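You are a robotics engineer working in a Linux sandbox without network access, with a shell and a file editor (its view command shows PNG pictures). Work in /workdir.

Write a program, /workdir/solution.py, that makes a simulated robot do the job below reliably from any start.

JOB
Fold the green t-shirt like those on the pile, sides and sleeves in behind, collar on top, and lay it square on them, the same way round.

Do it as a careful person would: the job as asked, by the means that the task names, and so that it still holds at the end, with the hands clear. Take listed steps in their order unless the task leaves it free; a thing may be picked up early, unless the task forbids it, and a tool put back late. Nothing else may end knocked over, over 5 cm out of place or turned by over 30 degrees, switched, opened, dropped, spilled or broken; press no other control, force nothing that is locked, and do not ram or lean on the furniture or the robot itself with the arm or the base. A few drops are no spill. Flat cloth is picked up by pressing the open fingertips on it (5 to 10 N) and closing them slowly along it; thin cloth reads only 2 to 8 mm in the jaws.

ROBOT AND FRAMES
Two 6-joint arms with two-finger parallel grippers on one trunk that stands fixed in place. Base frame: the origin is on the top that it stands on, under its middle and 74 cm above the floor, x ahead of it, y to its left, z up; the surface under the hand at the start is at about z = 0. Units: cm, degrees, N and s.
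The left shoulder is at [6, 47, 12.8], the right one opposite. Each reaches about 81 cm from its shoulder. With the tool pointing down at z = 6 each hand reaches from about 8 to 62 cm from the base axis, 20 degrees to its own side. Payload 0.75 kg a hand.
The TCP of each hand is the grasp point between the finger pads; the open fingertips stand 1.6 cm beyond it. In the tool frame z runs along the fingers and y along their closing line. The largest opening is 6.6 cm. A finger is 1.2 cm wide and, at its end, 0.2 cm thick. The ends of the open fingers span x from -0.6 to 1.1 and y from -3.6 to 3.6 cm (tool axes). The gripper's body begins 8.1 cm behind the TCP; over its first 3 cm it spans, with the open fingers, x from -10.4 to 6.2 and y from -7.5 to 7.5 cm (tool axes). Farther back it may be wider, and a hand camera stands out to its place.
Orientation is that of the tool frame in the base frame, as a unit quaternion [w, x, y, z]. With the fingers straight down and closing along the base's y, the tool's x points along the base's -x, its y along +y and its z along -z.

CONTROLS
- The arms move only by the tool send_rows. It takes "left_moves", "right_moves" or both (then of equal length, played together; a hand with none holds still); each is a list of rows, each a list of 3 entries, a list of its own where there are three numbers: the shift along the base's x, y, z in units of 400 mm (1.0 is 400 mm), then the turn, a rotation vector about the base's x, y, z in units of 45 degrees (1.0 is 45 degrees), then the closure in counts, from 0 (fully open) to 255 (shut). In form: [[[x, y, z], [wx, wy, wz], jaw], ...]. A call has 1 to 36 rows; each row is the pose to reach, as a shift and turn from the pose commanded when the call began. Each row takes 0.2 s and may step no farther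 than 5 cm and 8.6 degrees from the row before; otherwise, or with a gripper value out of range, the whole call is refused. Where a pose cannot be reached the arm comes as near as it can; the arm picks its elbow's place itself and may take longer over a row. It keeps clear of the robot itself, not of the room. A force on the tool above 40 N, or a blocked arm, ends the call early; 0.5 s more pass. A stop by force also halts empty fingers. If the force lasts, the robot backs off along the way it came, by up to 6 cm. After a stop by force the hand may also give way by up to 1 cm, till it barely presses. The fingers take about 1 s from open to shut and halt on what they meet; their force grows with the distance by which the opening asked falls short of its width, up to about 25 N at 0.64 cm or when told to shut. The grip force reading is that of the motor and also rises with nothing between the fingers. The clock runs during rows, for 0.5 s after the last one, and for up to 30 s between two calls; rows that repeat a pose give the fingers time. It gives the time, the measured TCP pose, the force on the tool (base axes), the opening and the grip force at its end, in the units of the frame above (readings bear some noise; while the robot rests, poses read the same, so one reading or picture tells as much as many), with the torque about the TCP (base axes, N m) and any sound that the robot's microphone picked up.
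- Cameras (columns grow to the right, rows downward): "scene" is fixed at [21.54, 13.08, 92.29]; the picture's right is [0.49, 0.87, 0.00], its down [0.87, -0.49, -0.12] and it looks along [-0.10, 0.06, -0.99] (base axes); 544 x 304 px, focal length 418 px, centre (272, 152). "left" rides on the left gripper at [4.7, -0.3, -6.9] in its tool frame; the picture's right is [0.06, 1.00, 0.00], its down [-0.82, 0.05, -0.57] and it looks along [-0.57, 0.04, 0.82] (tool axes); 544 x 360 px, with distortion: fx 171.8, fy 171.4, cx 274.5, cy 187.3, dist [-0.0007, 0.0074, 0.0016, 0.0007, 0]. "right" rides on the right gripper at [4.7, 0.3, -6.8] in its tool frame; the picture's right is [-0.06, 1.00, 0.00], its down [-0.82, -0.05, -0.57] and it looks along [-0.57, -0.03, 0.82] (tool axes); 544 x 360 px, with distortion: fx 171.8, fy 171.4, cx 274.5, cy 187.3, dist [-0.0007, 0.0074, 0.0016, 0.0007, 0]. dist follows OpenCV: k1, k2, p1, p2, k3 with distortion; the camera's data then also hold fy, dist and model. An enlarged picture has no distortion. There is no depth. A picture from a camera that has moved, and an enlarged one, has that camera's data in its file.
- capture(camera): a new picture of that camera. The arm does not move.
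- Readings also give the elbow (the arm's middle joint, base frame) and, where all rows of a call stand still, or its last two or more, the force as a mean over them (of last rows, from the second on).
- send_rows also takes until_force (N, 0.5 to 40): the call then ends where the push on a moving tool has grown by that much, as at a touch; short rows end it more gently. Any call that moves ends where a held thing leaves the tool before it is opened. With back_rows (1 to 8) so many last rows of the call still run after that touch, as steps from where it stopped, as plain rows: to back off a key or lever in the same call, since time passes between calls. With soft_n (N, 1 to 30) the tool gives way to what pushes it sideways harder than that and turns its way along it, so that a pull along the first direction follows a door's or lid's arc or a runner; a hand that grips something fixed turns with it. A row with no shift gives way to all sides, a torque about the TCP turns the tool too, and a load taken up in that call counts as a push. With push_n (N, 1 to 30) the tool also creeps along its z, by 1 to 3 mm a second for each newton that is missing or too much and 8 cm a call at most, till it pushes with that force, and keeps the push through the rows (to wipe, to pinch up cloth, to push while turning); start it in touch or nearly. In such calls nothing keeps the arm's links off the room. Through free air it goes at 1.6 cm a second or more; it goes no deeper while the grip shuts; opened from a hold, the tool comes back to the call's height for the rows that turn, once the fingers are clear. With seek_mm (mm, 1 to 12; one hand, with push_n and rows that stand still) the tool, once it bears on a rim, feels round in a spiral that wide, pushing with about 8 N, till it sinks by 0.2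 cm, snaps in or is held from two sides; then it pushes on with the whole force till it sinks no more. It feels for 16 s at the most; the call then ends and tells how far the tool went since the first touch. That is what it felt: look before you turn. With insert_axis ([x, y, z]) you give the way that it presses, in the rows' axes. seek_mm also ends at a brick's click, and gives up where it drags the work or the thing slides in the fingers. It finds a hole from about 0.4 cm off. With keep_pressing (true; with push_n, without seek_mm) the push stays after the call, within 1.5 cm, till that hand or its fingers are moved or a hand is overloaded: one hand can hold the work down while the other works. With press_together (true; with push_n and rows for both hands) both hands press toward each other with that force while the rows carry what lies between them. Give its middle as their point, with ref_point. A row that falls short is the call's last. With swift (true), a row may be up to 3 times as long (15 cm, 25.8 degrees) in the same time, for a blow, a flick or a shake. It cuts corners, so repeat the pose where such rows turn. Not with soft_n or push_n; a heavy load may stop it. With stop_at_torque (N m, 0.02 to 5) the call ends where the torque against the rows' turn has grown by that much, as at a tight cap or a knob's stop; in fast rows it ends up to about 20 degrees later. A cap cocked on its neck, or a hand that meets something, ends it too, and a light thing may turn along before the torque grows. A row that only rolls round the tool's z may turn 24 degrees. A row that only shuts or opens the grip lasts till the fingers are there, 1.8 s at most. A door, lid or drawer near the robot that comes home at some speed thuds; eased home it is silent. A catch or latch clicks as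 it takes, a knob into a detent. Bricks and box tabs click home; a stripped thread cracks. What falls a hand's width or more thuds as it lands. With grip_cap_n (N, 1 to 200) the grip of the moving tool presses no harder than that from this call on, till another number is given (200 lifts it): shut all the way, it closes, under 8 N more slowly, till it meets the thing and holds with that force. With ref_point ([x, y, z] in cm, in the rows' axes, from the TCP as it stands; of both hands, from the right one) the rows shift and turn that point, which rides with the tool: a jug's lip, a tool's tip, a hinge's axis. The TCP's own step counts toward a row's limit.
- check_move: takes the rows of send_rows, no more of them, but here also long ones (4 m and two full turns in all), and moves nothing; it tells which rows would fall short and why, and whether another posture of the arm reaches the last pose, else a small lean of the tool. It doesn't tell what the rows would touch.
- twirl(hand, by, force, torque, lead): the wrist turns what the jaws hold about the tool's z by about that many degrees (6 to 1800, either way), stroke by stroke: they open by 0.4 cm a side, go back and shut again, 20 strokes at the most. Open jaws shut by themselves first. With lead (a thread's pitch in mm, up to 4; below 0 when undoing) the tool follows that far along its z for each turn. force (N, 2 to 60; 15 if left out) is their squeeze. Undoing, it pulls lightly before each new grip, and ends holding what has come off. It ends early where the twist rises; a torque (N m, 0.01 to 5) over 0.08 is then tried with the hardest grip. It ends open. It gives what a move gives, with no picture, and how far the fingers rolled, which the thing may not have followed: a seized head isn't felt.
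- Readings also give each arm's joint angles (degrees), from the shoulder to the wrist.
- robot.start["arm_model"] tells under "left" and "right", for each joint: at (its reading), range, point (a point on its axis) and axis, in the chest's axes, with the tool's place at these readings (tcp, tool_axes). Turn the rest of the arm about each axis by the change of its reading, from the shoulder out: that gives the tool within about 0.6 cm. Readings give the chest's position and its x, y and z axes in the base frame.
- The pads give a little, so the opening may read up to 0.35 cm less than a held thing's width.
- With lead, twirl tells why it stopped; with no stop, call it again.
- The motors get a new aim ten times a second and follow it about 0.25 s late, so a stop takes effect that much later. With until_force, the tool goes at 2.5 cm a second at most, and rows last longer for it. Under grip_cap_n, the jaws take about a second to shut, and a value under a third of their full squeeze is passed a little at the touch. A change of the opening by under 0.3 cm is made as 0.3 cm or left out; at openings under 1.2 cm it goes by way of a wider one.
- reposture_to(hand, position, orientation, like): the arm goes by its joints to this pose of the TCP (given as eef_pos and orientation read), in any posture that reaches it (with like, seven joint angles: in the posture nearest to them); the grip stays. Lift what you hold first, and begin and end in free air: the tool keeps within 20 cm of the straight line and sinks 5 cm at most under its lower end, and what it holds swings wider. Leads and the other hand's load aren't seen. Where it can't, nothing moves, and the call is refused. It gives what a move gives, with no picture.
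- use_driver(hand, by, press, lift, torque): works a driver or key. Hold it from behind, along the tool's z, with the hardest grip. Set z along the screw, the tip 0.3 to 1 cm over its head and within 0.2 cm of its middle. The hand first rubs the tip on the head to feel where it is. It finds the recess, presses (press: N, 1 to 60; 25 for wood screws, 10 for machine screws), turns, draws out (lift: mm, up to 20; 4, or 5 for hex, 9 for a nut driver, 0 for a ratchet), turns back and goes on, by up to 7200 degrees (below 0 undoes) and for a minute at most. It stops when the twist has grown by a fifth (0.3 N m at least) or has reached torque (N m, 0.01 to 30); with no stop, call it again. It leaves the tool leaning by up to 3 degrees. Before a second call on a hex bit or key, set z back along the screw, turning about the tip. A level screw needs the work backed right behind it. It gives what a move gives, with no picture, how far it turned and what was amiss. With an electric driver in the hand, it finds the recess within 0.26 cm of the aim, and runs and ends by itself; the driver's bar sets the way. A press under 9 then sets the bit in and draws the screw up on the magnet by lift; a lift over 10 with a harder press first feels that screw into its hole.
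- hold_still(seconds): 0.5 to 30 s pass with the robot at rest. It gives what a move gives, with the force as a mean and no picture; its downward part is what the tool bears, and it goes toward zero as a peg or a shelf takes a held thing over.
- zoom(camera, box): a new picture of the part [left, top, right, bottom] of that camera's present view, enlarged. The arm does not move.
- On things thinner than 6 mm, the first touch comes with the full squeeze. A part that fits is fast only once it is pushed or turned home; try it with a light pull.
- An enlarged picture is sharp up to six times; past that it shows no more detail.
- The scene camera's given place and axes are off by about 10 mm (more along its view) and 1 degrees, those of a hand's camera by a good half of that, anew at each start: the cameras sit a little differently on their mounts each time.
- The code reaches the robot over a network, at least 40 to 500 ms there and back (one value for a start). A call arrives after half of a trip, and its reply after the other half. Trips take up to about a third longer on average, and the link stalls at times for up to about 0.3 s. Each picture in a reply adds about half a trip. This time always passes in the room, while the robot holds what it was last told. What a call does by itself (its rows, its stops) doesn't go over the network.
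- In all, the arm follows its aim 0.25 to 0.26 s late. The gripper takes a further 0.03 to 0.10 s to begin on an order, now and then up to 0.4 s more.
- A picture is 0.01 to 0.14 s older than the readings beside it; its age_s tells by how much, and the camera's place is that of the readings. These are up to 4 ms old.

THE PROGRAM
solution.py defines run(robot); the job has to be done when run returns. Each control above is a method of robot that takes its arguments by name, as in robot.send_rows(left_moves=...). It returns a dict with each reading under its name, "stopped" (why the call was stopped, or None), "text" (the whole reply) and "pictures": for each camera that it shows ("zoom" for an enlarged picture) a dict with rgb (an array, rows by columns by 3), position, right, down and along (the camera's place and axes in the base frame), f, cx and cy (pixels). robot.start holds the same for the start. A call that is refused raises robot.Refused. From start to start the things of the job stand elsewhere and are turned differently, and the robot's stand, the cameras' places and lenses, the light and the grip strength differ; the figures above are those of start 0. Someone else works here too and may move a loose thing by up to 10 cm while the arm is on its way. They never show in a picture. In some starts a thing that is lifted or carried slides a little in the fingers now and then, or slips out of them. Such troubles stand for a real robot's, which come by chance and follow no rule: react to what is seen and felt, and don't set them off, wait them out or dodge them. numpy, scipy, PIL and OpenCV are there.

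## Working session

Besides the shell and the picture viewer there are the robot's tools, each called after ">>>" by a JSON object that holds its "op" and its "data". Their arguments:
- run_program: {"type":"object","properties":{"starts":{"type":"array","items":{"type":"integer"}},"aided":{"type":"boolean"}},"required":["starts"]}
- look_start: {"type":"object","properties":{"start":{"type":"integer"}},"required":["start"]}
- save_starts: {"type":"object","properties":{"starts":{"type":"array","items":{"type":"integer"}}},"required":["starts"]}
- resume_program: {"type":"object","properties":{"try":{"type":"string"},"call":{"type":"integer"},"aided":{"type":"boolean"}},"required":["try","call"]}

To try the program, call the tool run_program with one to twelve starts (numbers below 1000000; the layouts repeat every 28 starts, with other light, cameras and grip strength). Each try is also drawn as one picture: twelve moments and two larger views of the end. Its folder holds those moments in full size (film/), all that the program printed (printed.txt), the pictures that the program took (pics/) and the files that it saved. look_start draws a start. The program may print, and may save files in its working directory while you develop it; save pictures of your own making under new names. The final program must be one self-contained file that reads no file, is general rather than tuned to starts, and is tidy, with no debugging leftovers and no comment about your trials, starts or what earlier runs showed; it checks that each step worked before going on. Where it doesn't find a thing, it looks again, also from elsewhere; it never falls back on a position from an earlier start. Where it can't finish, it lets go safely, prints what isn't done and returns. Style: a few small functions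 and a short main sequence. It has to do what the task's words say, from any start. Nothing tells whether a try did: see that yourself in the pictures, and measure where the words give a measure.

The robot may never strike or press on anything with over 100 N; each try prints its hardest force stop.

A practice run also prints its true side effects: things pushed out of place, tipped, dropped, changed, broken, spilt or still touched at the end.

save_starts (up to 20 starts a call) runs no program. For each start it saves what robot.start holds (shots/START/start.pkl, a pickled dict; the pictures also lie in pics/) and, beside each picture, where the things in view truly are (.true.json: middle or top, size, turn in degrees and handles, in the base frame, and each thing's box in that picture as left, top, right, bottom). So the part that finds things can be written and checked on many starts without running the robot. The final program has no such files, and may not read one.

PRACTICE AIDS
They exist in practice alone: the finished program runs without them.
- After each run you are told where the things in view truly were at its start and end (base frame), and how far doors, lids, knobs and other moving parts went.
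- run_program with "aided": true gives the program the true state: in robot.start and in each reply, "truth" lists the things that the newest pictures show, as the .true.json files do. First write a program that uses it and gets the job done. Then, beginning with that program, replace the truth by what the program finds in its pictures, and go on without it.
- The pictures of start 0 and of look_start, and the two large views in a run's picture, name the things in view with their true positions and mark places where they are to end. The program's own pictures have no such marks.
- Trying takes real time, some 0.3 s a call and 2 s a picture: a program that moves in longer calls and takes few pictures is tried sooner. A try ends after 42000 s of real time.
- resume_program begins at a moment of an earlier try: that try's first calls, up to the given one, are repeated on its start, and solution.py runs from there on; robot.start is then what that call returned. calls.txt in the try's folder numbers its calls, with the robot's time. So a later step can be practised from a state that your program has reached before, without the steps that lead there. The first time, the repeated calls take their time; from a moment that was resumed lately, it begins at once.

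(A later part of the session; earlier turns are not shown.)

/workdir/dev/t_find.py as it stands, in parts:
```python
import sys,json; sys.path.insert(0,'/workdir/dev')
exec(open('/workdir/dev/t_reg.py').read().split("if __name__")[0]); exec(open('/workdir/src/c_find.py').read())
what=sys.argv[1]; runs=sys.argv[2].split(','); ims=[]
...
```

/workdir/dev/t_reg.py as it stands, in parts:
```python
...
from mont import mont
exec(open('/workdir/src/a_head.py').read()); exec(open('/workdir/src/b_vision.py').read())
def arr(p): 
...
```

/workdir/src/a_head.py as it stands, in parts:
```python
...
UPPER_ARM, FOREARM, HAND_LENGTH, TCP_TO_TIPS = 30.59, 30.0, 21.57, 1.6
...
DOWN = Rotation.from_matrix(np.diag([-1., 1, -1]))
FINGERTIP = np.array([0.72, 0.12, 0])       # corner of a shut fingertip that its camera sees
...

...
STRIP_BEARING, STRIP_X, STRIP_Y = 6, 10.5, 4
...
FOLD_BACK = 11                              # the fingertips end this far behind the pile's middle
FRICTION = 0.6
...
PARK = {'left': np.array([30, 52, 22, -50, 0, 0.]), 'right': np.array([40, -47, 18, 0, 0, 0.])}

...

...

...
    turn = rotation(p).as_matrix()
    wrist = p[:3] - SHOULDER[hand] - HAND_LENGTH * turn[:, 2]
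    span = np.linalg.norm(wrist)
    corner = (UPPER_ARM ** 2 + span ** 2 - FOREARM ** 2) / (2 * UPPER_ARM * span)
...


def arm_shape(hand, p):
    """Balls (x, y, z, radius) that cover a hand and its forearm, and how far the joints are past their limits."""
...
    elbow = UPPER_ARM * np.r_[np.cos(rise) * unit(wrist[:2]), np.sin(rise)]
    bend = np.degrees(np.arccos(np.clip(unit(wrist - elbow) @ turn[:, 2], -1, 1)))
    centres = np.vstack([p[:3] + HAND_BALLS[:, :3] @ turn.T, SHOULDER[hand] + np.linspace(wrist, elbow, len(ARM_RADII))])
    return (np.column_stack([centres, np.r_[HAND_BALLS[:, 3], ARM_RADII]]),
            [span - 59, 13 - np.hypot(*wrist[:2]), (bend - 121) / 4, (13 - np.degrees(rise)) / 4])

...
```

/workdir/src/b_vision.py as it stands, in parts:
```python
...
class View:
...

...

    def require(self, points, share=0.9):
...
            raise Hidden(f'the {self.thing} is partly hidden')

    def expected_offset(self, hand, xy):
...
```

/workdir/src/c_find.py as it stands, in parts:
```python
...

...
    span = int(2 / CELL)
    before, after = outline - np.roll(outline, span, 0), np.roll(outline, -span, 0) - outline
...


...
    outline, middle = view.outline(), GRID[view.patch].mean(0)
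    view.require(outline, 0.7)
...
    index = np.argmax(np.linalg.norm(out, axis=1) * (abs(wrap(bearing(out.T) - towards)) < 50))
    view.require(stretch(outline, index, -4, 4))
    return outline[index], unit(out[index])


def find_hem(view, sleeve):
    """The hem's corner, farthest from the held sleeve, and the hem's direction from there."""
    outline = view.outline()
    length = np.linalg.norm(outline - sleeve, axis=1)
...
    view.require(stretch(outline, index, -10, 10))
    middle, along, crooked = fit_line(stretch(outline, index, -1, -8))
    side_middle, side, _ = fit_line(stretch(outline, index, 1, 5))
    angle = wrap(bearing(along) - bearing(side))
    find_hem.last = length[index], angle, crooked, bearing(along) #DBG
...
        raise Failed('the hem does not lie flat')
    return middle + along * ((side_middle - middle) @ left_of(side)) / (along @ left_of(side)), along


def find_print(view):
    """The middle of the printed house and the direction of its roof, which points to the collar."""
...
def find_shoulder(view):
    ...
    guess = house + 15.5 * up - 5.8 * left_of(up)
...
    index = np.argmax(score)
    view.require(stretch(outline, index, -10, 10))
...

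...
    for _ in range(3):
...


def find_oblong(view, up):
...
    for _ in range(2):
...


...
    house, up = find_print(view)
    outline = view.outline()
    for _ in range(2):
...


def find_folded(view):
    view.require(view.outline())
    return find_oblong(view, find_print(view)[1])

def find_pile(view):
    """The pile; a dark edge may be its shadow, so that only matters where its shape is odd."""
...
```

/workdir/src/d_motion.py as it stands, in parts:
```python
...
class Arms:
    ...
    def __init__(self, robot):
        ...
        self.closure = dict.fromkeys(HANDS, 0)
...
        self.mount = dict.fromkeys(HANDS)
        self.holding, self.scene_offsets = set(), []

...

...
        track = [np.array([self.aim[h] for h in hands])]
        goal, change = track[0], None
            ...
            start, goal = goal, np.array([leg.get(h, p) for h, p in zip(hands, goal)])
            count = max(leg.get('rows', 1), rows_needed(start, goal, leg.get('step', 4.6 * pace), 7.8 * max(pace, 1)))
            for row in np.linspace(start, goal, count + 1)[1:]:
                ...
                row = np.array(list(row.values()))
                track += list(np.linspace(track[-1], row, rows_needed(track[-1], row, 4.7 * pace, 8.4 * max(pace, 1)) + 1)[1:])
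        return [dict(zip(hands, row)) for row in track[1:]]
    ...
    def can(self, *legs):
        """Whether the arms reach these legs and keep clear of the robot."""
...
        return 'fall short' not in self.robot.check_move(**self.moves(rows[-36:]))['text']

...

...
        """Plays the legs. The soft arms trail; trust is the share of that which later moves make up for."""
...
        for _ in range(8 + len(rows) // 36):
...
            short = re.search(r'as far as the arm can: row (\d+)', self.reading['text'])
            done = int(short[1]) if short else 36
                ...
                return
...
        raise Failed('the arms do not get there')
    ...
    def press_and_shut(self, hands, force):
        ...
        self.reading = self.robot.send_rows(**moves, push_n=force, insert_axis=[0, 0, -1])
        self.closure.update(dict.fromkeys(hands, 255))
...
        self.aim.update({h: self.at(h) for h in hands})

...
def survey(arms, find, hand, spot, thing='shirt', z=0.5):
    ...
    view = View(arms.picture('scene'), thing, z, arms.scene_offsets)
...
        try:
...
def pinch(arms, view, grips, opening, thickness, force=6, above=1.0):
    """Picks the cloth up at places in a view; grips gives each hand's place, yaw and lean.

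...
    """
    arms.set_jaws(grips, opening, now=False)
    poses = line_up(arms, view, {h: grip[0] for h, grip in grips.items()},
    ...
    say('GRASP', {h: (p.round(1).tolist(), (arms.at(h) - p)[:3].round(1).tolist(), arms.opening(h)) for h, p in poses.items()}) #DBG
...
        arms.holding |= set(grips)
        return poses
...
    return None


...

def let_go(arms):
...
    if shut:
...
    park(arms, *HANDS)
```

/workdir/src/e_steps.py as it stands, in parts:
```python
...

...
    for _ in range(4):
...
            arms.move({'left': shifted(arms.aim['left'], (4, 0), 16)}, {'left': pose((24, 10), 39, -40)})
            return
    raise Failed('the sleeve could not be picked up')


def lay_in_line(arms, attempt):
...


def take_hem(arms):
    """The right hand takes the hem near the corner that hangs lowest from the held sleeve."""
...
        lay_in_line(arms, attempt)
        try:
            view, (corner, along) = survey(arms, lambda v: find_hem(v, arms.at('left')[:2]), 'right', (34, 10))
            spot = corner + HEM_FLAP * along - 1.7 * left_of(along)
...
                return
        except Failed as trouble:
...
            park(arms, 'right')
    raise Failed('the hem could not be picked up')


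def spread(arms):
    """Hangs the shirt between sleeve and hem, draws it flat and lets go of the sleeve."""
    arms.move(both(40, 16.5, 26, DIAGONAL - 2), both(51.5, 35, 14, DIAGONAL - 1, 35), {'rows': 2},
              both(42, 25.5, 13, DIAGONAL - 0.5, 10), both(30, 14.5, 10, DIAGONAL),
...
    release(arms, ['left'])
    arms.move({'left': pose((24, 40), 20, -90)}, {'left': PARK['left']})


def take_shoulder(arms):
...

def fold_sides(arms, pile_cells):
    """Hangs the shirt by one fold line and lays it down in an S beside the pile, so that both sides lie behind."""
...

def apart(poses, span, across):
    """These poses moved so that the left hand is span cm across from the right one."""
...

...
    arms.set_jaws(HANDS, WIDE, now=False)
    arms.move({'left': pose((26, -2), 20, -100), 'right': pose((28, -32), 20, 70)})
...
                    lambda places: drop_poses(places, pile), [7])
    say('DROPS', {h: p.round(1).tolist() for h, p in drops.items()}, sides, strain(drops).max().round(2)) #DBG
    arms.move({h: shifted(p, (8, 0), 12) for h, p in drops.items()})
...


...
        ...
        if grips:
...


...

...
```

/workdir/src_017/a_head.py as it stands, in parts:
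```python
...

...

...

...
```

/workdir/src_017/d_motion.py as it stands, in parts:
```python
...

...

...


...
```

```bash
cd /workdir; cp -r src src_017; python3 - <<'EOF'
import re
def sub(f,a,b):
    s=open(f).read(); assert s.count(a)==1,(f,a,s.count(a)); open(f,'w').write(s.replace(a,b))
A,C,D,E=('src/'+n for n in('a_head.py','c_find.py','d_motion.py','e_steps.py'))
s=open(A).read()
i,j=s.index('NARROW = 4.4'),s.index('PARK = ')
s=s[:i]+'''NARROW, WIDE = 4.4, 5.5                     # openings that gather one ply of the shirt, and two
HEM_FLAP, SHOULDER_FLAP = 9, 5.8            # where the side fold leaves the hem's corner and the neck
DIAGONAL, SIDE = 46.6, 43.2                 # spans of the hands, from the hem to the sleeve and to the shoulder
WIDTH = {'left': 23, 'right': 19}           # cloth between the side folds, at the shoulders and the hem
SLEEVE_SPREAD = (14, 32)                    # where the sleeve is let go
STRIP_BEARING, STRIP_X, STRIP_Y = 6, 10.5, 4
SHIRT_LENGTH, PRINT_AT, FOLD_AT = 46.7, 16.85, 24.5     # from the collar to the hem, the print and the cross fold
INSET = 2.3                                 # the strip is held this far from its edges
FOLD_BACK = 11                              # the fingertips end this far behind the pile's middle
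FRICTION = 0.6
FOOT, LOW, RIDE, PEEL_X = 0.5, 14, 14.5, 46
'''+s[j:]
s=s.replace('''DOWN = Rotation''','''ARM_SAG, SHOULDER_LAG = 4.7e-4, 0.017        # droop in cm for the reach squared, and for the reach
DOWN = Rotation''')
s=s.replace('''Oblong = namedtuple("Oblong", "middle up length width sticks_out")''','''Oblong = namedtuple('Oblong', 'middle up length width sticks_out')''')
open(A,'w').write(s)
sub(A,'''def arm_shape(hand, p):
    """Balls (x, y, z, radius) that cover a hand and its forearm, and how far the joints are past their limits."""
    turn = rotation(p).as_matrix()
    wrist = p[:3] - SHOULDER[hand] - HAND_LENGTH * turn[:, 2]
    span = np.linalg.norm(wrist)
    corner = (UPPER_ARM ** 2 + span ** 2 - FOREARM ** 2) / (2 * UPPER_ARM * span)
    rise = np.arcsin(wrist[2] / span) + np.arccos(min(corner, 1))
''','''def posture(hand, p):
    """The tool's axes, the wrist's place and distance from the shoulder, and the angle at which the upper arm rises."""
    turn = rotation(p).as_matrix()
    wrist = p[:3] - SHOULDER[hand] - HAND_LENGTH * turn[:, 2]
    span = np.linalg.norm(wrist)
    corner = (UPPER_ARM ** 2 + span ** 2 - FOREARM ** 2) / (2 * UPPER_ARM * span)
    return turn, wrist, span, np.arcsin(wrist[2] / span) + np.arccos(min(corner, 1))


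def arm_shape(hand, p):
    """Balls (x, y, z, radius) that cover a hand and its forearm, and how far the joints are past their limits."""
    turn, wrist, span, rise = posture(hand, p)
''')
sub(D,'''        self.mount = dict.fromkeys(HANDS)
''','''        self.droop = dict.fromkeys(HANDS, 0)
        self.mount = dict.fromkeys(HANDS)
''')
sub(D,'''    def plan(self, legs, swift=False):
        hands, pace = [h for h in HANDS if any(h in leg for leg in legs)], 3 if swift else 1
''','''    def plan(self, legs, pace=1):
        hands = [h for h in HANDS if any(h in leg for leg in legs)]
''')
sub(D,'''rows_needed(start, goal, leg.get('step', 4.6 * pace), 7.8 * pace))''','''rows_needed(start, goal, leg.get('step', 4.6 * pace), 7.8 * max(pace, 1)))''')
sub(D,'''row, 4.7 * pace, 8.4 * pace) + 1)[1:])''','''row, 4.7 * pace, 8.4 * max(pace, 1)) + 1)[1:])''')
sub(D,'''        rows = self.plan(legs, swift=True)
''','''        rows = self.plan(legs, pace=3)
''')
sub(D,'''    def move(self, *legs, trust=0.6, swift=False):
        """Plays the legs. The soft arms trail; trust is the share of that which later moves make up for."""
        rows = self.plan(legs, swift)
        for _ in range(8 + len(rows) // 36):
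            self.reading = self.robot.send_rows(**self.moves(rows[:36]), swift=swift)
''','''    def levelled(self, rows):
        """The rows, raised by how much more the soft arms will droop there, by their weight and friction."""
        before, raised = dict(self.droop), []
        for last, row in zip([self.aim] + rows, rows):
            for hand, p in row.items():
                reach = np.linalg.norm(p[:2] - SHOULDER[hand][:2])
                rising = np.sign(posture(hand, p)[3] - posture(hand, last[hand])[3])
                self.droop[hand] += np.clip(reach * (ARM_SAG * reach + SHOULDER_LAG * rising) - self.droop[hand], -1.1, 1.1)
            raised.append({h: shifted(p, z=self.droop[h] - before[h]) for h, p in row.items()})
        return raised

    def move(self, *legs, trust=0.6, swift=False, level=False):
        """Plays the legs. The soft arms trail; trust is the share of that which later moves make up for."""
        pace = 3 if swift else 0.78 if level else 1
        rows = self.plan(legs, pace)
        for _ in range(8 + len(rows) // 36):
            moves = self.moves(self.levelled(rows[:36]) if level else rows[:36])
            self.robot.last = rows[:36][-1] #DBG
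            self.reading = self.robot.send_rows(**moves, swift=swift)
''')
sub(D,'rows = self.plan(rows[done:], swift)','rows = self.plan(rows[done:], pace)')
sub(D,'''        self.closure.update(dict.fromkeys(hands, 255))
''','''        self.closure.update(dict.fromkeys(hands, 255))
        self.droop.update(dict.fromkeys(hands, 0))
''')
sub(D,'for aside in (0, -7, 7):','for aside in (0, -7, 7, -14):')
sub(D,'''    """Picks the cloth up at places in a view; grips gives each hand's place, yaw and lean."""
''','''    """Picks the cloth up at places in a view; grips gives each hand's place, yaw and lean.

    Where a grip is not within the wanted thickness, the hands let go again and get out of the way.
    """
''')
sub(D,'''    if min(map(arms.opening, grips)) < thickness:
        return None
    arms.holding |= set(grips)
    return poses
''','''    if all(thickness[0] <= arms.opening(h) <= thickness[1] for h in grips):
        arms.holding |= set(grips)
        return poses
    release(arms, grips, opening)
    park(arms, *grips)
    return None
''')
s=open(D).read()+'''

def let_go(arms):
    """Sets down what the hands hold on the free part of the table, and parks them."""
    shut = [h for h in HANDS if arms.closure[h] == 255]
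    arms.holding.clear()
    if shut:
        arms.move({h: np.r_[np.maximum(arms.aim[h][:2], (16, 0)), 5, arms.aim[h][3], 0, 0] for h in shut})
        release(arms, shut)
    park(arms, *HANDS)
'''
open(D,'w').write(s)

# ---- finders
s=open(C).read()
i,j=s.index('def find_tip'),s.index('def find_print')
s=s[:i]+'''def bends(outline):
    """By how many degrees an outline turns left at each of its points."""
    span = int(2 / CELL)
    before, after = outline - np.roll(outline, span, 0), np.roll(outline, -span, 0) - outline
    return wrap(bearing(after.T) - bearing(before.T))


def find_tip(view, near=None):
    """The point that sticks out farthest on the side of a place, or else of the robot, and the way it points."""
    outline, middle = view.outline(), GRID[view.patch].mean(0)
    view.require(outline, 0.7)
    out, towards = outline - middle, 180 if near is None else bearing(near - middle)
    index = np.argmax(np.linalg.norm(out, axis=1) * (abs(wrap(bearing(out.T) - towards)) < 50))
    view.require(stretch(outline, index, -4, 4))
    return outline[index], unit(out[index])


def find_hem(view, sleeve):
    """The hem's corner, farthest from the held sleeve, and the hem's direction from there."""
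    outline = view.outline()
    length = np.linalg.norm(outline - sleeve, axis=1)
    index = np.argmax(length + 0.05 * np.minimum(bends(outline), 80))
    view.require(stretch(outline, index, -10, 10))
    middle, along, crooked = fit_line(stretch(outline, index, -1, -8))
    side_middle, side, _ = fit_line(stretch(outline, index, 1, 5))
    angle = wrap(bearing(along) - bearing(side))
    find_hem.last = length[index], angle, crooked, bearing(along) #DBG
    doubt = np.clip(50.5 - length[index], 0, 2) / 2       # a corner that lies short may be folded under
    if length[index] < 45 or abs(angle - 92) > 25 - 13 * doubt or crooked > 0.5 - 0.2 * doubt or bearing(along) > 142:
        raise Failed('the hem does not lie flat')
    return middle + along * ((side_middle - middle) @ left_of(side)) / (along @ left_of(side)), along


'''+s[j:]
s=s.replace('''    span = int(2 / CELL)
    before, after = outline - np.roll(outline, span, 0), np.roll(outline, -span, 0) - outline
    score = wrap(bearing(after.T) - bearing(before.T)) - np.sum((outline - guess) ** 2, 1)
''','''    score = bends(outline) - np.sum((outline - guess) ** 2, 1)
''')
i=s.index('def find_oblong')
s=s[:i]+'''def fit_sides(points, centre, up):
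    """The direction of two long edges on either side of a centre, and how far to its left each of them lies."""
    for _ in range(3):
        along, across = (points - centre) @ up, (points - centre) @ left_of(up)
        edges = [across < -3, across > 3]
        if min(edge.sum() for edge in edges) < 10:
            raise Hidden('the edges of the cloth do not show')
        up = unit(up + np.mean([np.polyfit(along[edge], across[edge], 1)[0] for edge in edges]) * left_of(up))
    return up, np.array([np.median((points[edge] - centre) @ left_of(up)) for edge in edges])


def find_oblong(view, up):
    """The middle, lengthwise direction, length and width of a folded garment, and how far it sticks out of them."""
    outline, centre = view.outline(), GRID[view.patch].mean(0)
    for _ in range(2):
        along = (outline - centre) @ up
        up, sides = fit_sides(outline[abs(along) < 0.36 * np.ptp(along)], centre, up)
    along, across = (outline - centre) @ up, (outline - centre) @ left_of(up) - sides.mean()
    inner = along[abs(across) < 0.4 * np.ptp(sides)]
    ends = np.array([np.percentile(inner[inner < 0], 30), np.percentile(inner[inner > 0], 85)])
    beyond = np.maximum(abs(along - ends.mean()) - np.ptp(ends) / 2, abs(across) - np.ptp(sides) / 2)
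    return Oblong(centre + ends.mean() * up + sides.mean() * left_of(up), up, np.ptp(ends), np.ptp(sides), beyond.max())


def find_strip(view):
    """The shirt with its sides folded in, with the middle of the cross fold as its middle."""
    house, up = find_print(view)
    outline = view.outline()
    for _ in range(2):
        fold = house - (FOLD_AT - PRINT_AT) * up
        edges = outline[abs((outline - fold) @ up - 2) < 14]
        view.require(edges, 0.75)
        up, sides = fit_sides(edges[view.shows(edges)], fold, up)
    middle = fold + sides.mean() * left_of(up)
    beyond = abs((outline - middle) @ left_of(up)) - np.ptp(sides) / 2
    return Oblong(middle, up, np.ptp(outline @ up), np.ptp(sides), beyond.max())


def find_folded(view):
    view.require(view.outline())
    return find_oblong(view, find_print(view)[1])


'''+s[s.index('def find_pile'):]
open(C,'w').write(s)
sub('src/b_vision.py','''    def require(self, points, share=0.9):
        """Fails unless most of these points lie clear of everything hidden."""
        if np.mean(sample(clearance(~self.hidden), points) > 0.8) < share:
''','''    def shows(self, points):
        """Which of these points lie clear of everything hidden."""
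        return sample(clearance(~self.hidden), points) > 0.8

    def require(self, points, share=0.9):
        if self.shows(points).sum() <= share * len(points):
''')

# ---- steps
s=open(E).read()
i,j=s.index('def take_sleeve'),s.index('def fold_sides')
s=s[:i]+'''def take_sleeve(arms, near):
    """The left hand takes the sleeve that sticks out of the heap, or that it has let go near a place."""
    for _ in range(4):
        view, (tip, out) = survey(arms, lambda v: find_tip(v, near), 'left', (16, 14), z=1.5)
        if pinch(arms, view, {'left': (tip - 2.5 * out, bearing(-out), 0)}, FULL_OPENING, (0.15, 2)):
            arms.move({'left': shifted(arms.aim['left'], (4, 0), 16)}, {'left': pose((24, 10), 39, -40)})
            return
    raise Failed('the sleeve could not be picked up')


def lay_in_line(arms, attempt):
    """Hangs the shirt from the left hand and draws it out along the table, each attempt in another way."""
    lay(arms, 'BHCDE'[attempt])


def take_hem(arms):
    """The right hand takes the hem near the corner that hangs lowest from the held sleeve."""
    for attempt in range(4):
        lay_in_line(arms, attempt)
        try:
            view, (corner, along) = survey(arms, lambda v: find_hem(v, arms.at('left')[:2]), 'right', (34, 10))
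            spot = corner + HEM_FLAP * along - 1.7 * left_of(along)
            if pinch(arms, view, {'right': (spot, bearing(along) - 90, 0)}, NARROW, (0.2, 0.58)):
                return
        except Failed as trouble:
            say('NOTE', trouble, getattr(find_hem, 'last', '')) #DBG
            print('Laying the shirt out again:', trouble)
            park(arms, 'right')
    raise Failed('the hem could not be picked up')


def spread(arms):
    """Hangs the shirt between sleeve and hem, draws it flat and lets go of the sleeve."""
    arms.move(both(40, 16.5, 26, DIAGONAL - 2), both(51.5, 35, 14, DIAGONAL - 1, 35), {'rows': 2},
              both(42, 25.5, 13, DIAGONAL - 0.5, 10), both(30, 14.5, 10, DIAGONAL),
              {'left': pose(SLEEVE_SPREAD, 2.4, -90), 'right': pose(np.subtract(SLEEVE_SPREAD, (0, DIAGONAL)), 8, 90)})
    release(arms, ['left'])
    arms.move({'left': pose((24, 40), 20, -90)}, {'left': PARK['left']})


def take_shoulder(arms):
    """The left hand takes the shoulder on the side where the right one holds the hem."""
    for _ in range(3):
        view, (neck, along) = survey(arms, find_shoulder, 'left', (34, 15))
        spot = neck + SHOULDER_FLAP * along - 1.5 * left_of(along)
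        span = np.linalg.norm(spot - view.expected_offset('left', spot) - arms.at('right')[:2])
        say('NOTE span', span.round(1)) #DBG
        if span < SIDE - 8.5:
            raise Failed('the shirt is not spread out')
        if pinch(arms, view, {'left': (spot, wrap(bearing(along) + 45) - 135, 0)}, NARROW, (0.2, 0.8)):
            return
    raise Failed('the shoulder could not be picked up')


'''+s[j:]
s=s.replace('END_LEAN','30')
i,j=s.index('def turned'),s.index('def apart')
s=s[:i]+s[j:]
i=s.index('def carry')
s=s[:i]+'''def hover_over_pile(arms, view, pile, sides):
    """Finds the poses in which the hands are to end, so far to the left of the pile's middle line."""
    arms.set_jaws(HANDS, WIDE, now=False)
    arms.move({'left': pose((26, -2), 20, -100), 'right': pose((28, -32), 20, 70)})
    drops = line_up(arms, view, {h: pile.middle - 3 * pile.up + s * left_of(pile.up) for h, s in sides.items()},
                    lambda places: drop_poses(places, pile), [7])
    say('DROPS', {h: p.round(1).tolist() for h, p in drops.items()}, sides, strain(drops).max().round(2)) #DBG
    arms.move({h: shifted(p, (8, 0), 12) for h, p in drops.items()})
    return {h: shifted(p, (3 - FOLD_BACK) * pile.up + 0.3 * left_of(pile.up)) for h, p in drops.items()}


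def take_strip(arms, sides):
    """Both hands pinch all plies of the strip on its cross fold, so far to the left of its middle line."""
    for force in (6, 8, 9, 10):
        view, strip = survey(arms, find_strip, 'left', (30, 15), z=1)
        grips = pinch(arms, view, {h: (strip.middle + s * left_of(strip.up), bearing(strip.up) - 90 * np.sign(s), 28)
                                   for h, s in sides.items()}, WIDE, (0.45 if force < 10 else 0.15, 2), force, above=1.5)
        if grips:
            return {h: np.r_[p[:2], arms.at(h)[2] - 0.4, p[3:]] for h, p in grips.items()}, strip
    raise Failed('the strip could not be picked up')


def carry(arms, grips, drops, strip, pile):
    """Lifts the middle of the strip, rolls the hem half under and draws both halves onto the pile.

    Their ends stay on the ground all the way, as the side folds would spring open in the air.
    """
    hang = SHIRT_LENGTH - FOLD_AT - WIDE / 2
    at, over = line(grips, strip.up), line(drops, pile.up)
    out, front = PEEL_X - np.mean([p[0] for p in grips.values()]), FOLD_BACK + pile.length / 2 + 2
    arms.move(at(0.35 * out, 9), at(out, hang - 3), trust=0.8, level=True)
    arms.move(at(out - 2, hang - 2.5), at(out - 6, hang - FOOT, 3.6), at(out - 10, hang - FOOT, 3.6), at(out - 14, LOW),
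              trust=0.6, level=True)
    snap(arms, 'scene', 'flipped') #DBG
    arms.move(over(front, LOW - PILE_TOP - 1), trust=0.8, level=True)
    snap(arms, 'scene', 'front') #DBG
    arms.move(over(front - 8, RIDE - 1), trust=0.8, level=True)
    snap(arms, 'scene', 'edge') #DBG
    arms.move(over(hang - trail(hang, RIDE), RIDE - 1), over(hang + 0.5 - trail(hang, 11), 10), trust=0.8, level=True)
    snap(arms, 'scene', 'ride') #DBG
    arms.move(over(hang + 0.5 - trail(hang, 7), 6), over(0.5, 1.5), over(0, 0.5, 2), trust=0.8, level=True)
    arms.move(over(0, 0.5))


def fold_lengthwise(arms):
    """Makes a strip of the shirt, beside the pile and front up; begins anew where a step fails."""
    view, pile = survey(arms, find_pile, 'right', (16, -22), 'pile', PILE_TOP - 0.6)
    park(arms, 'right')
    sleeve = None
    for _ in range(ROUNDS):
        try:
            take_sleeve(arms, sleeve)
            prelude(arms) #DBG
            take_hem(arms)
            sleeve = SLEEVE_SPREAD
            spread(arms)
            take_shoulder(arms)
            sleeve = None
            fold_sides(arms, GRID[view.patch] - view.expected_offset('right', pile.middle))
            strip = survey(arms, find_strip, 'left', (30, 15), z=1)[1]
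            say('STRIP', strip) #DBG
            if abs(strip.width - pile.width) > 4 or strip.sticks_out > 3.5:
                raise Failed('the sides are not folded in')
            return strip
        except Failed as trouble:
            say('NOTE anew:', trouble); snap(arms, 'scene', 'anew') #DBG
            print('Beginning anew:', trouble)
            if arms.holding == {'left'}:
                sleeve = arms.at('left')[:2]
            let_go(arms)
    raise Failed('the sides of the shirt are not folded in')


def lay_on_pile(arms, strip):
    """Folds the strip across on its way onto the pile."""
    view, pile = survey(arms, find_pile, 'right', (16, -22), 'pile', PILE_TOP - 0.6)
    say('PILE', pile) #DBG
    half = strip.width / 2 - INSET
    end = pile.middle - FOLD_BACK * pile.up - view.expected_offset('right', pile.middle)
    room = next((r for r in np.arange(half, 3, -0.25)
                 if np.linalg.norm(end - r * left_of(pile.up) - SHOULDER['right'][:2]) > BASE_RADIUS + 5), 3)
    sides = {'left': half, 'right': -room}
    drops = hover_over_pile(arms, view, pile, sides)
    park(arms, *HANDS)
    grips, strip = take_strip(arms, sides)
    across = (grips['left'] - grips['right'])[:2]
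    span = np.linalg.norm(across) - 0.8
    carry(arms, apart(grips, span, unit(across)), apart(drops, span, left_of(pile.up)), strip, pile)
    snap(arms, 'scene', 'placed') #DBG
    release(arms, HANDS, 3)
    arms.move({h: shifted(arms.aim[h], (14, 0), 7) for h in HANDS},
              {'left': pose((30, 14), 26, -60), 'right': pose((36, -38), 24, 40)})
    park(arms, *HANDS)


def run(robot):
    arms = Arms(robot)
    try:
        park(arms, *HANDS)
        for hand in HANDS:
            arms.picture(hand)
        lay_on_pile(arms, fold_lengthwise(arms))
        snap(arms, 'scene', 'end') #DBG
    except Failed as trouble:
        say('FAILED', trouble); snap(arms, 'scene', 'failed') #DBG
        print('Not done:', trouble)
        let_go(arms)
'''
open(E,'w').write(s)
EOF
cat > src/y_variants.py <<'EOF'

ROUNDS, LAYS = 2, ''
TENSION = ((43, 2, 50, -62), (41, 15, 45, -70), (39.5, 28, 38, -80), (38, 39, 30, -85), (38, 50, 19, -90), (38, 59, 3.4, -90))
def lay(arms, kind):
    L = lambda *p: {'left': pose(p, p[2], *p[3:])}
    low = arms.aim['left'][2] < 10
    if kind == 'H' and low:
        arms.move(L(36, 40, 24, -90), L(33, 20, 22, -60), L(26, 16, 12, -20), L(28, 24, 7, -20), L(26, 14, 39, -40))
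    elif kind == 'S':
        view = View(arms.picture('scene'), 'shirt', .5, arms.scene_offsets); o = view.outline(); s = arms.at('left')[:2]
        tip = o[np.argmax(np.linalg.norm(o - s, axis=1) * (o[:, 0] < 39))]
        try:
            if pinch(arms, view, {'right': (tip + 3.5 * unit(s - tip), 30, 0)}, NARROW, (0.15, 2)):
                span = min(DIAGONAL + 2, np.linalg.norm(s - arms.at('right')[:2]))
                arms.move(both(40, 16.5, 26, span - 2), both(51.5, 35, 14, span - 1, 35), {'rows': 2},
                          both(42, 25.5, 16, span - 0.5, 10), both(30, 14.5, 20, span), both(18, 4, 26, span))
                release(arms, ['right']); park(arms, 'right'); snap(arms, 'scene', 'rough')
        except Failed as e:
            say('NOTE rough', e); arms.holding.discard('right'); park(arms, 'right')
        arms.move(L(26, 20, 39, -50))
    elif low:
        arms.move(L(38, 30, 40, -80))
    if kind == 'A':
        hang, path = L(35, -7, 61, -60), ((36.5, 6.5, 51, -70), (38, 27, 38.5, -80), (38, 47, 20.5, -90), (38, 59, 3.4, -90))
    elif kind == 'C':
        hang, path = L(38, 3, 56, -105, 90, -105), ((38, 9, 49, -105, 75, -105), (38, 20, 43, -110, 45, -105), (38, 30, 37, -110, 15, -105)) + TENSION[3:]
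    elif kind == 'D':
        hang, path = L(42, 4, 56, -5, 90, -5), ((41, 10, 49, -10, 75, -10), (40, 20, 43, -25, 45, -15), (39, 30, 37, -45, 15, -25), (38, 39, 30, -65)) + TENSION[4:]
    else:
        hang, path = L(44, -7, 56, -55), TENSION
    arms.move(hang, {'rows': 4})
    snap(arms, 'scene', 'hang' + kind)
    arms.move(*[dict(L(*p), step=11) if kind == 'E' else L(*p) for p in (path[1::2] if kind == 'E' else path)], swift=kind == 'E')
    snap(arms, 'scene', 'lay' + kind)
def prelude(arms):
    global LAYS
    kinds, LAYS = LAYS, ''
    for kind in kinds: lay(arms, kind)
    if kinds: globals()['LAID'] = True
def lay_in_line(arms, attempt):
    if not globals().pop('LAID', False): lay(arms, 'BHBCD'[attempt])
HI, LO = dict(RIDE=16, LOW=15), dict(RIDE=13, LOW=12.5)
VARIANTS = {
    0: dict(LAYS='BCDEH'), 7: dict(LAYS='BDHCE', **HI), 8: dict(LAYS='BECHD', **LO), 27: dict(LAYS='BHEDC'),
    35: dict(LAYS='CSD', **LO), 36: dict(LAYS='DSC', **HI), 28: dict(LAYS='ESB', **LO), 9: dict(LAYS='CDEBH', **HI),
    11: dict(LAYS='BEDC'), 10: dict(LAYS='EBCD', **LO), 14: dict(LAYS='DCHB', **HI), 25: dict(LAYS='BDCE'),
}
EOF
./build.sh dev /tmp/dev_build.py; python3 dev/t_hem.py /tmp/a.png 8 runs/01[1-7]_start*/*takehem.survey_scene.pkl | sed 's/np.float64//' | awk '{print}' | cut -c1-95
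```

```text
997 /tmp/dev_build.py
011/0/018 ok [48.3, 89.6, 0.1, 92.0] ('B', [26.2, 11.0, 0.2], 'len', (49.3), 'A', [46.7, 24.7, 
011/0/023 ok [49.5, 91.2, 0.1, 92.4] ('B', [25.9, 10.6, 0.2], 'len', (50.0), 'A', [42.6, 23.2, 
011/0/028 ok [49.9, 87.0, 0.1, 89.8] ('B', [25.2, 10.1, 0.2], 'len', (50.5), 'A', [40.7, 23.0, 
011/0/033 ok [49.5, 83.2, 0.1, 74.9] ('B', [24.4, 11.1, 0.2], 'len', (49.9), 'A', [39.7, 23.0, 
011/0/038 lie flat [49.5, 76.0, 0.7, 102.1] ('B', [27.5, 15.0, 0.2], 'len', (45.3), 'A', [38.1,
011/16/017 ok [51.9, 91.3, 0.1, 122.2] ('B', [33.6, 4.5, 0.2], 'len', (54.5), 'A', [37.8, 23.2,
012/1/019 ok [52.4, 90.7, 0.1, 130.4] ('B', [35.4, 6.1, 0.4], 'len', (53.1), 'A', [40.2, 23.2, 
012/12/017 ok [50.6, 88.3, 0.1, 116.4] ('B', [31.4, 6.7, 0.2], 'len', (52.9), 'A', [39.0, 27.5,
012/2/017 ok [53.2, 87.0, 0.1, 116.8] ('B', [31.9, 6.7, 0.2], 'len', (52.6), 'A', [37.6, 25.0, 
012/22/017 ok [51.0, 85.6, 0.1, 114.7] ('B', [32.4, 8.6, 0.2], 'len', (50.5), 'A', [36.7, 29.1,
012/23/017 ok [53.0, 87.0, 0.1, 120.7] ('B', [32.4, 5.5, 0.9], 'len', (53.9), 'A', [38.5, 25.3,
012/25/056 ok [54.3, 87.5, 0.1, 123.7] ('B', [33.4, 4.2, 0.4], 'len', (54.9), 'A', [40.0, 24.8,
012/3/017 ok [52.6, 88.5, 0.1, 116.3] ('B', [33.5, 5.9, 0.2], 'len', (53.3), 'A', [41.7, 24.0, 
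012/4/017 ok [53.1, 95.7, 0.1, 120.5] ('B', [32.6, 6.9, 0.2], 'len', (52.1), 'A', [38.8, 24.4, 
012/5/017 ok [55.2, 90.8, 0.1, 122.3] ('B', [32.5, 4.7, 0.2], 'len', (54.9), 'A', [42.1, 24.8, 
012/6/017 ok [54.9, 89.9, 0.2, 131.8] ('B', [38.9, 5.4, 0.2], 'len', (53.7), 'A', [38.6, 26.6, 
012/7/017 lie flat [48.2, 57.4, 0.9, 113.4] ('B', [25.8, 13.9, 0.2], 'len', (46.9), 'A', [40.6,
012/7/022 lie flat [47.8, 67.2, 0.7, 111.2] ('B', [30.7, 15.7, 0.1], 'len', (44.2), 'A', [41.0,
012/7/027 lie flat [48.9, 85.0, 0.9, 140.0] ('B', [33.2, 13.1, 0.2], 'len', (46.4), 'A', [36.8,
012/7/032 lie flat [47.2, 99.6, 1.0, 136.0] ('B', [29.3, 15.4, 0.2], 'len', (44.3), 'A', [38.0,
012/7/037 lie flat [48.2, 96.3, 1.1, 144.2] ('B', [30.1, 14.9, 0.2], 'len', (44.7), 'A', [37.2,
012/9/017 lie flat [49.8, 57.4, 0.6, 155.9] ('B', [27.6, 17.1, 0.2], 'len', (43.3), 'A', [37.4,
012/9/022 ok [53.4, 97.7, 0.1, 111.5] ('B', [29.5, 8.4, 0.2], 'len', (51.3), 'A', [37.9, 27.1, 
015/1/020 ok [51.0, 87.7, 0.1, 107.8] ('B', [29.1, 9.3, 0.2], 'len', (50.4), 'A', [38.0, 25.2, 
015/10/018 ok [51.0, 87.9, 0.1, 113.1] ('B', [29.5, 7.7, 0.2], 'len', (52.3), 'A', [39.8, 25.0,
015/14/020 ok [52.1, 90.3, 0.1, 104.3] ('B', [29.8, 8.9, 0.2], 'len', (50.8), 'A', [40.3, 30.4,
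015/22/018 ok [49.7, 81.3, 0.3, 89.7] ('B', [27.6, 11.2, 0.2], 'len', (49.1), 'A', [37.5, 26.3,
015/23/018 ok [50.7, 88.3, 0.2, 113.4] ('B', [31.0, 9.1, 0.2], 'len', (50.6), 'A', [38.7, 26.1,
015/25/055 ok [54.1, 91.5, 0.1, 124.8] ('B', [32.8, 4.8, 0.2], 'len', (54.8), 'A', [37.4, 26.1,
015/27/018 ok [49.7, 86.3, 0.1, 95.4] ('B', [26.6, 10.2, 0.2], 'len', (49.9), 'A', [36.3, 26.0,
015/3/018 ok [52.8, 90.7, 0.0, 118.0] ('B', [30.4, 6.6, 0.2], 'len', (53.3), 'A', [40.0, 27.5, 
015/4/018 ok [53.7, 88.6, 0.0, 123.4] ('B', [33.2, 5.2, 0.5], 'len', (53.9), 'A', [42.0, 25.3, 
015/5/018 ok [51.2, 113.1, 0.1, 123.5] ('B', [35.7, 11.2, 0.1], 'len', (47.6), 'A', [39.8, 30.3
015/7/018 lie flat [45.0, 101.0, 0.1, 80.3] ('B', [22.6, 16.5, 0.2], 'len', (45.2), 'A', [39.4,
015/7/023 lie flat [48.1, 90.3, 0.7, 78.1] ('B', [27.5, 10.8, 0.2], 'len', (49.1), 'A', [40.0, 
015/7/027 lie flat [44.7, 115.3, 0.8, 70.7] ('B', [21.4, 17.1, 0.2], 'len', (44.9), 'A', [35.2,
015/7/032 ok [49.1, 94.0, 0.0, 116.4] ('B', [33.5, 13.4, 0.2], 'len', (45.7), 'A', [37.6, 23.8,
015/9/018 ok [52.9, 98.3, 0.5, 109.3] ('B', [26.5, 10.0, 0.2], 'len', (50.5), 'A', [41.0, 25.4,
016/0/022 ok [46.2, 88.9, 0.1, 75.6] ('B', [25.7, 14.0, 0.2], 'len', (46.8), 'A', [41.6, 26.8, 
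016/0/027 ok [46.4, 87.2, 0.1, 58.3] ('B', [20.6, 15.8, 0.2], 'len', (46.7), 'A', [42.4, 23.9, 
016/0/032 ok [46.3, 87.6, 0.1, 58.4] ('B', [23.3, 15.0, 0.2], 'len', (46.4), 'A', [45.5, 24.8, 
016/0/036 lie flat [47.0, 76.0, 0.2, 92.7] ('B', [22.2, 21.8, 0.2], 'len', (40.4), 'A', [37.2, 
016/1/020 ok [51.1, 88.0, 0.1, 107.0] ('B', [29.3, 9.4, 0.2], 'len', (50.5), 'A', [37.9, 26.7, 
016/10/018 ok [51.2, 91.7, 0.1, 123.8] ('B', [34.7, 6.6, 0.8], 'len', (52.8), 'A', [40.6, 25.2,
016/12/018 ok [49.5, 90.7, 0.1, 109.6] ('B', [28.9, 8.0, 0.2], 'len', (52.2), 'A', [42.1, 26.1,
016/13/018 ok [49.8, 94.7, 0.2, 122.4] ('B', [32.9, 8.0, 0.2], 'len', (51.3), 'A', [41.6, 26.1,
016/2/018 ok [51.5, 89.9, 0.1, 120.2] ('B', [32.7, 7.9, 0.2], 'len', (51.6), 'A', [38.8, 25.3, 
016/21/018 ok [52.2, 87.7, 0.1, 118.7] ('B', [31.2, 7.7, 0.2], 'len', (51.7), 'A', [42.1, 24.4,
016/22/018 ok [48.6, 88.4, 0.1, 87.6] ('B', [26.8, 12.6, 0.2], 'len', (47.8), 'A', [38.0, 27.0,
016/3/018 ok [52.5, 87.3, 0.1, 116.5] ('B', [33.6, 6.2, 0.2], 'len', (53.2), 'A', [38.7, 26.9, 
016/6/018 ok [53.4, 79.0, 0.2, 109.1] ('B', [31.1, 7.1, 0.1], 'len', (52.5), 'A', [36.5, 28.5, 
016/8/020 ok [51.8, 91.3, 0.1, 120.4] ('B', [32.7, 6.1, 0.2], 'len', (53.3), 'A', [41.1, 24.2, 
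016/9/018 ok [53.9, 91.1, 0.2, 113.5] ('B', [32.0, 7.4, 0.2], 'len', (52.2), 'A', [36.0, 29.4, 
017/1/020 ok [49.4, 105.3, 0.2, 110.3] ('B', [29.0, 11.5, 0.2], 'len', (48.3), 'A', [37.0, 26.2
017/12/018 ok [49.7, 90.8, 0.1, 111.4] ('B', [31.1, 8.2, 0.2], 'len', (51.6), 'A', [41.2, 25.5,
017/13/018 ok [50.5, 86.1, 0.1, 119.5] ('B', [31.8, 6.5, 0.2], 'len', (53.0), 'A', [40.1, 26.7,
017/14/020 ok [54.4, 91.4, 0.1, 126.9] ('B', [34.7, 5.1, 0.5], 'len', (54.1), 'A', [39.5, 25.1,
017/2/018 ok [51.8, 87.4, 0.2, 108.3] ('B', [29.9, 8.2, 0.2], 'len', (51.7), 'A', [41.5, 25.4, 
017/22/018 ok [49.6, 89.1, 0.3, 94.4] ('B', [25.6, 11.9, 0.2], 'len', (48.8), 'A', [37.4, 27.7,
017/27/018 lie flat [47.6, 75.3, 0.5, 98.5] ('B', [28.5, 17.2, 0.2], 'len', (42.7), 'A', [36.1,
017/27/023 lie flat [48.3, 64.6, 0.4, 77.8] ('B', [24.0, 18.2, 0.2], 'len', (43.3), 'A', [33.5,
017/27/028 ok [49.1, 78.3, 0.1, 68.6] ('B', [23.6, 10.9, 0.2], 'len', (50.0), 'A', [37.9, 24.0,
017/3/018 ok [51.8, 98.6, 0.1, 126.4] ('B', [35.0, 7.8, 0.2], 'len', (51.6), 'A', [38.4, 28.5, 
017/5/018 ok [55.1, 91.0, 0.2, 122.3] ('B', [33.5, 4.5, 0.8], 'len', (55.0), 'A', [42.8, 24.8, 
017/6/018 ok [53.8, 87.3, 0.2, 114.4] ('B', [31.2, 6.6, 0.2], 'len', (52.9), 'A', [40.1, 28.6, 
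017/8/020 y hidden None ('B', [28.2, 17.2, 0.1], 'len', (42.9), 'A', [43.5, 25.3, 0.6], 'slB', 
017/8/027 lie flat [47.5, 62.7, 0.9, 80.3] ('B', [23.0, 18.6, 0.1], 'len', (43.2), 'A', [36.1, 
017/8/032 lie flat [50.5, 101.7, 0.2, 149.2] ('B', [32.7, 9.2, 0.2], 'len', (50.2), 'A', [35.0,
017/9/018 ok [54.8, 88.7, 0.1, 115.2] ('B', [32.4, 6.4, 0.2], 'len', (53.1), 'A', [38.0, 25.9, 
```

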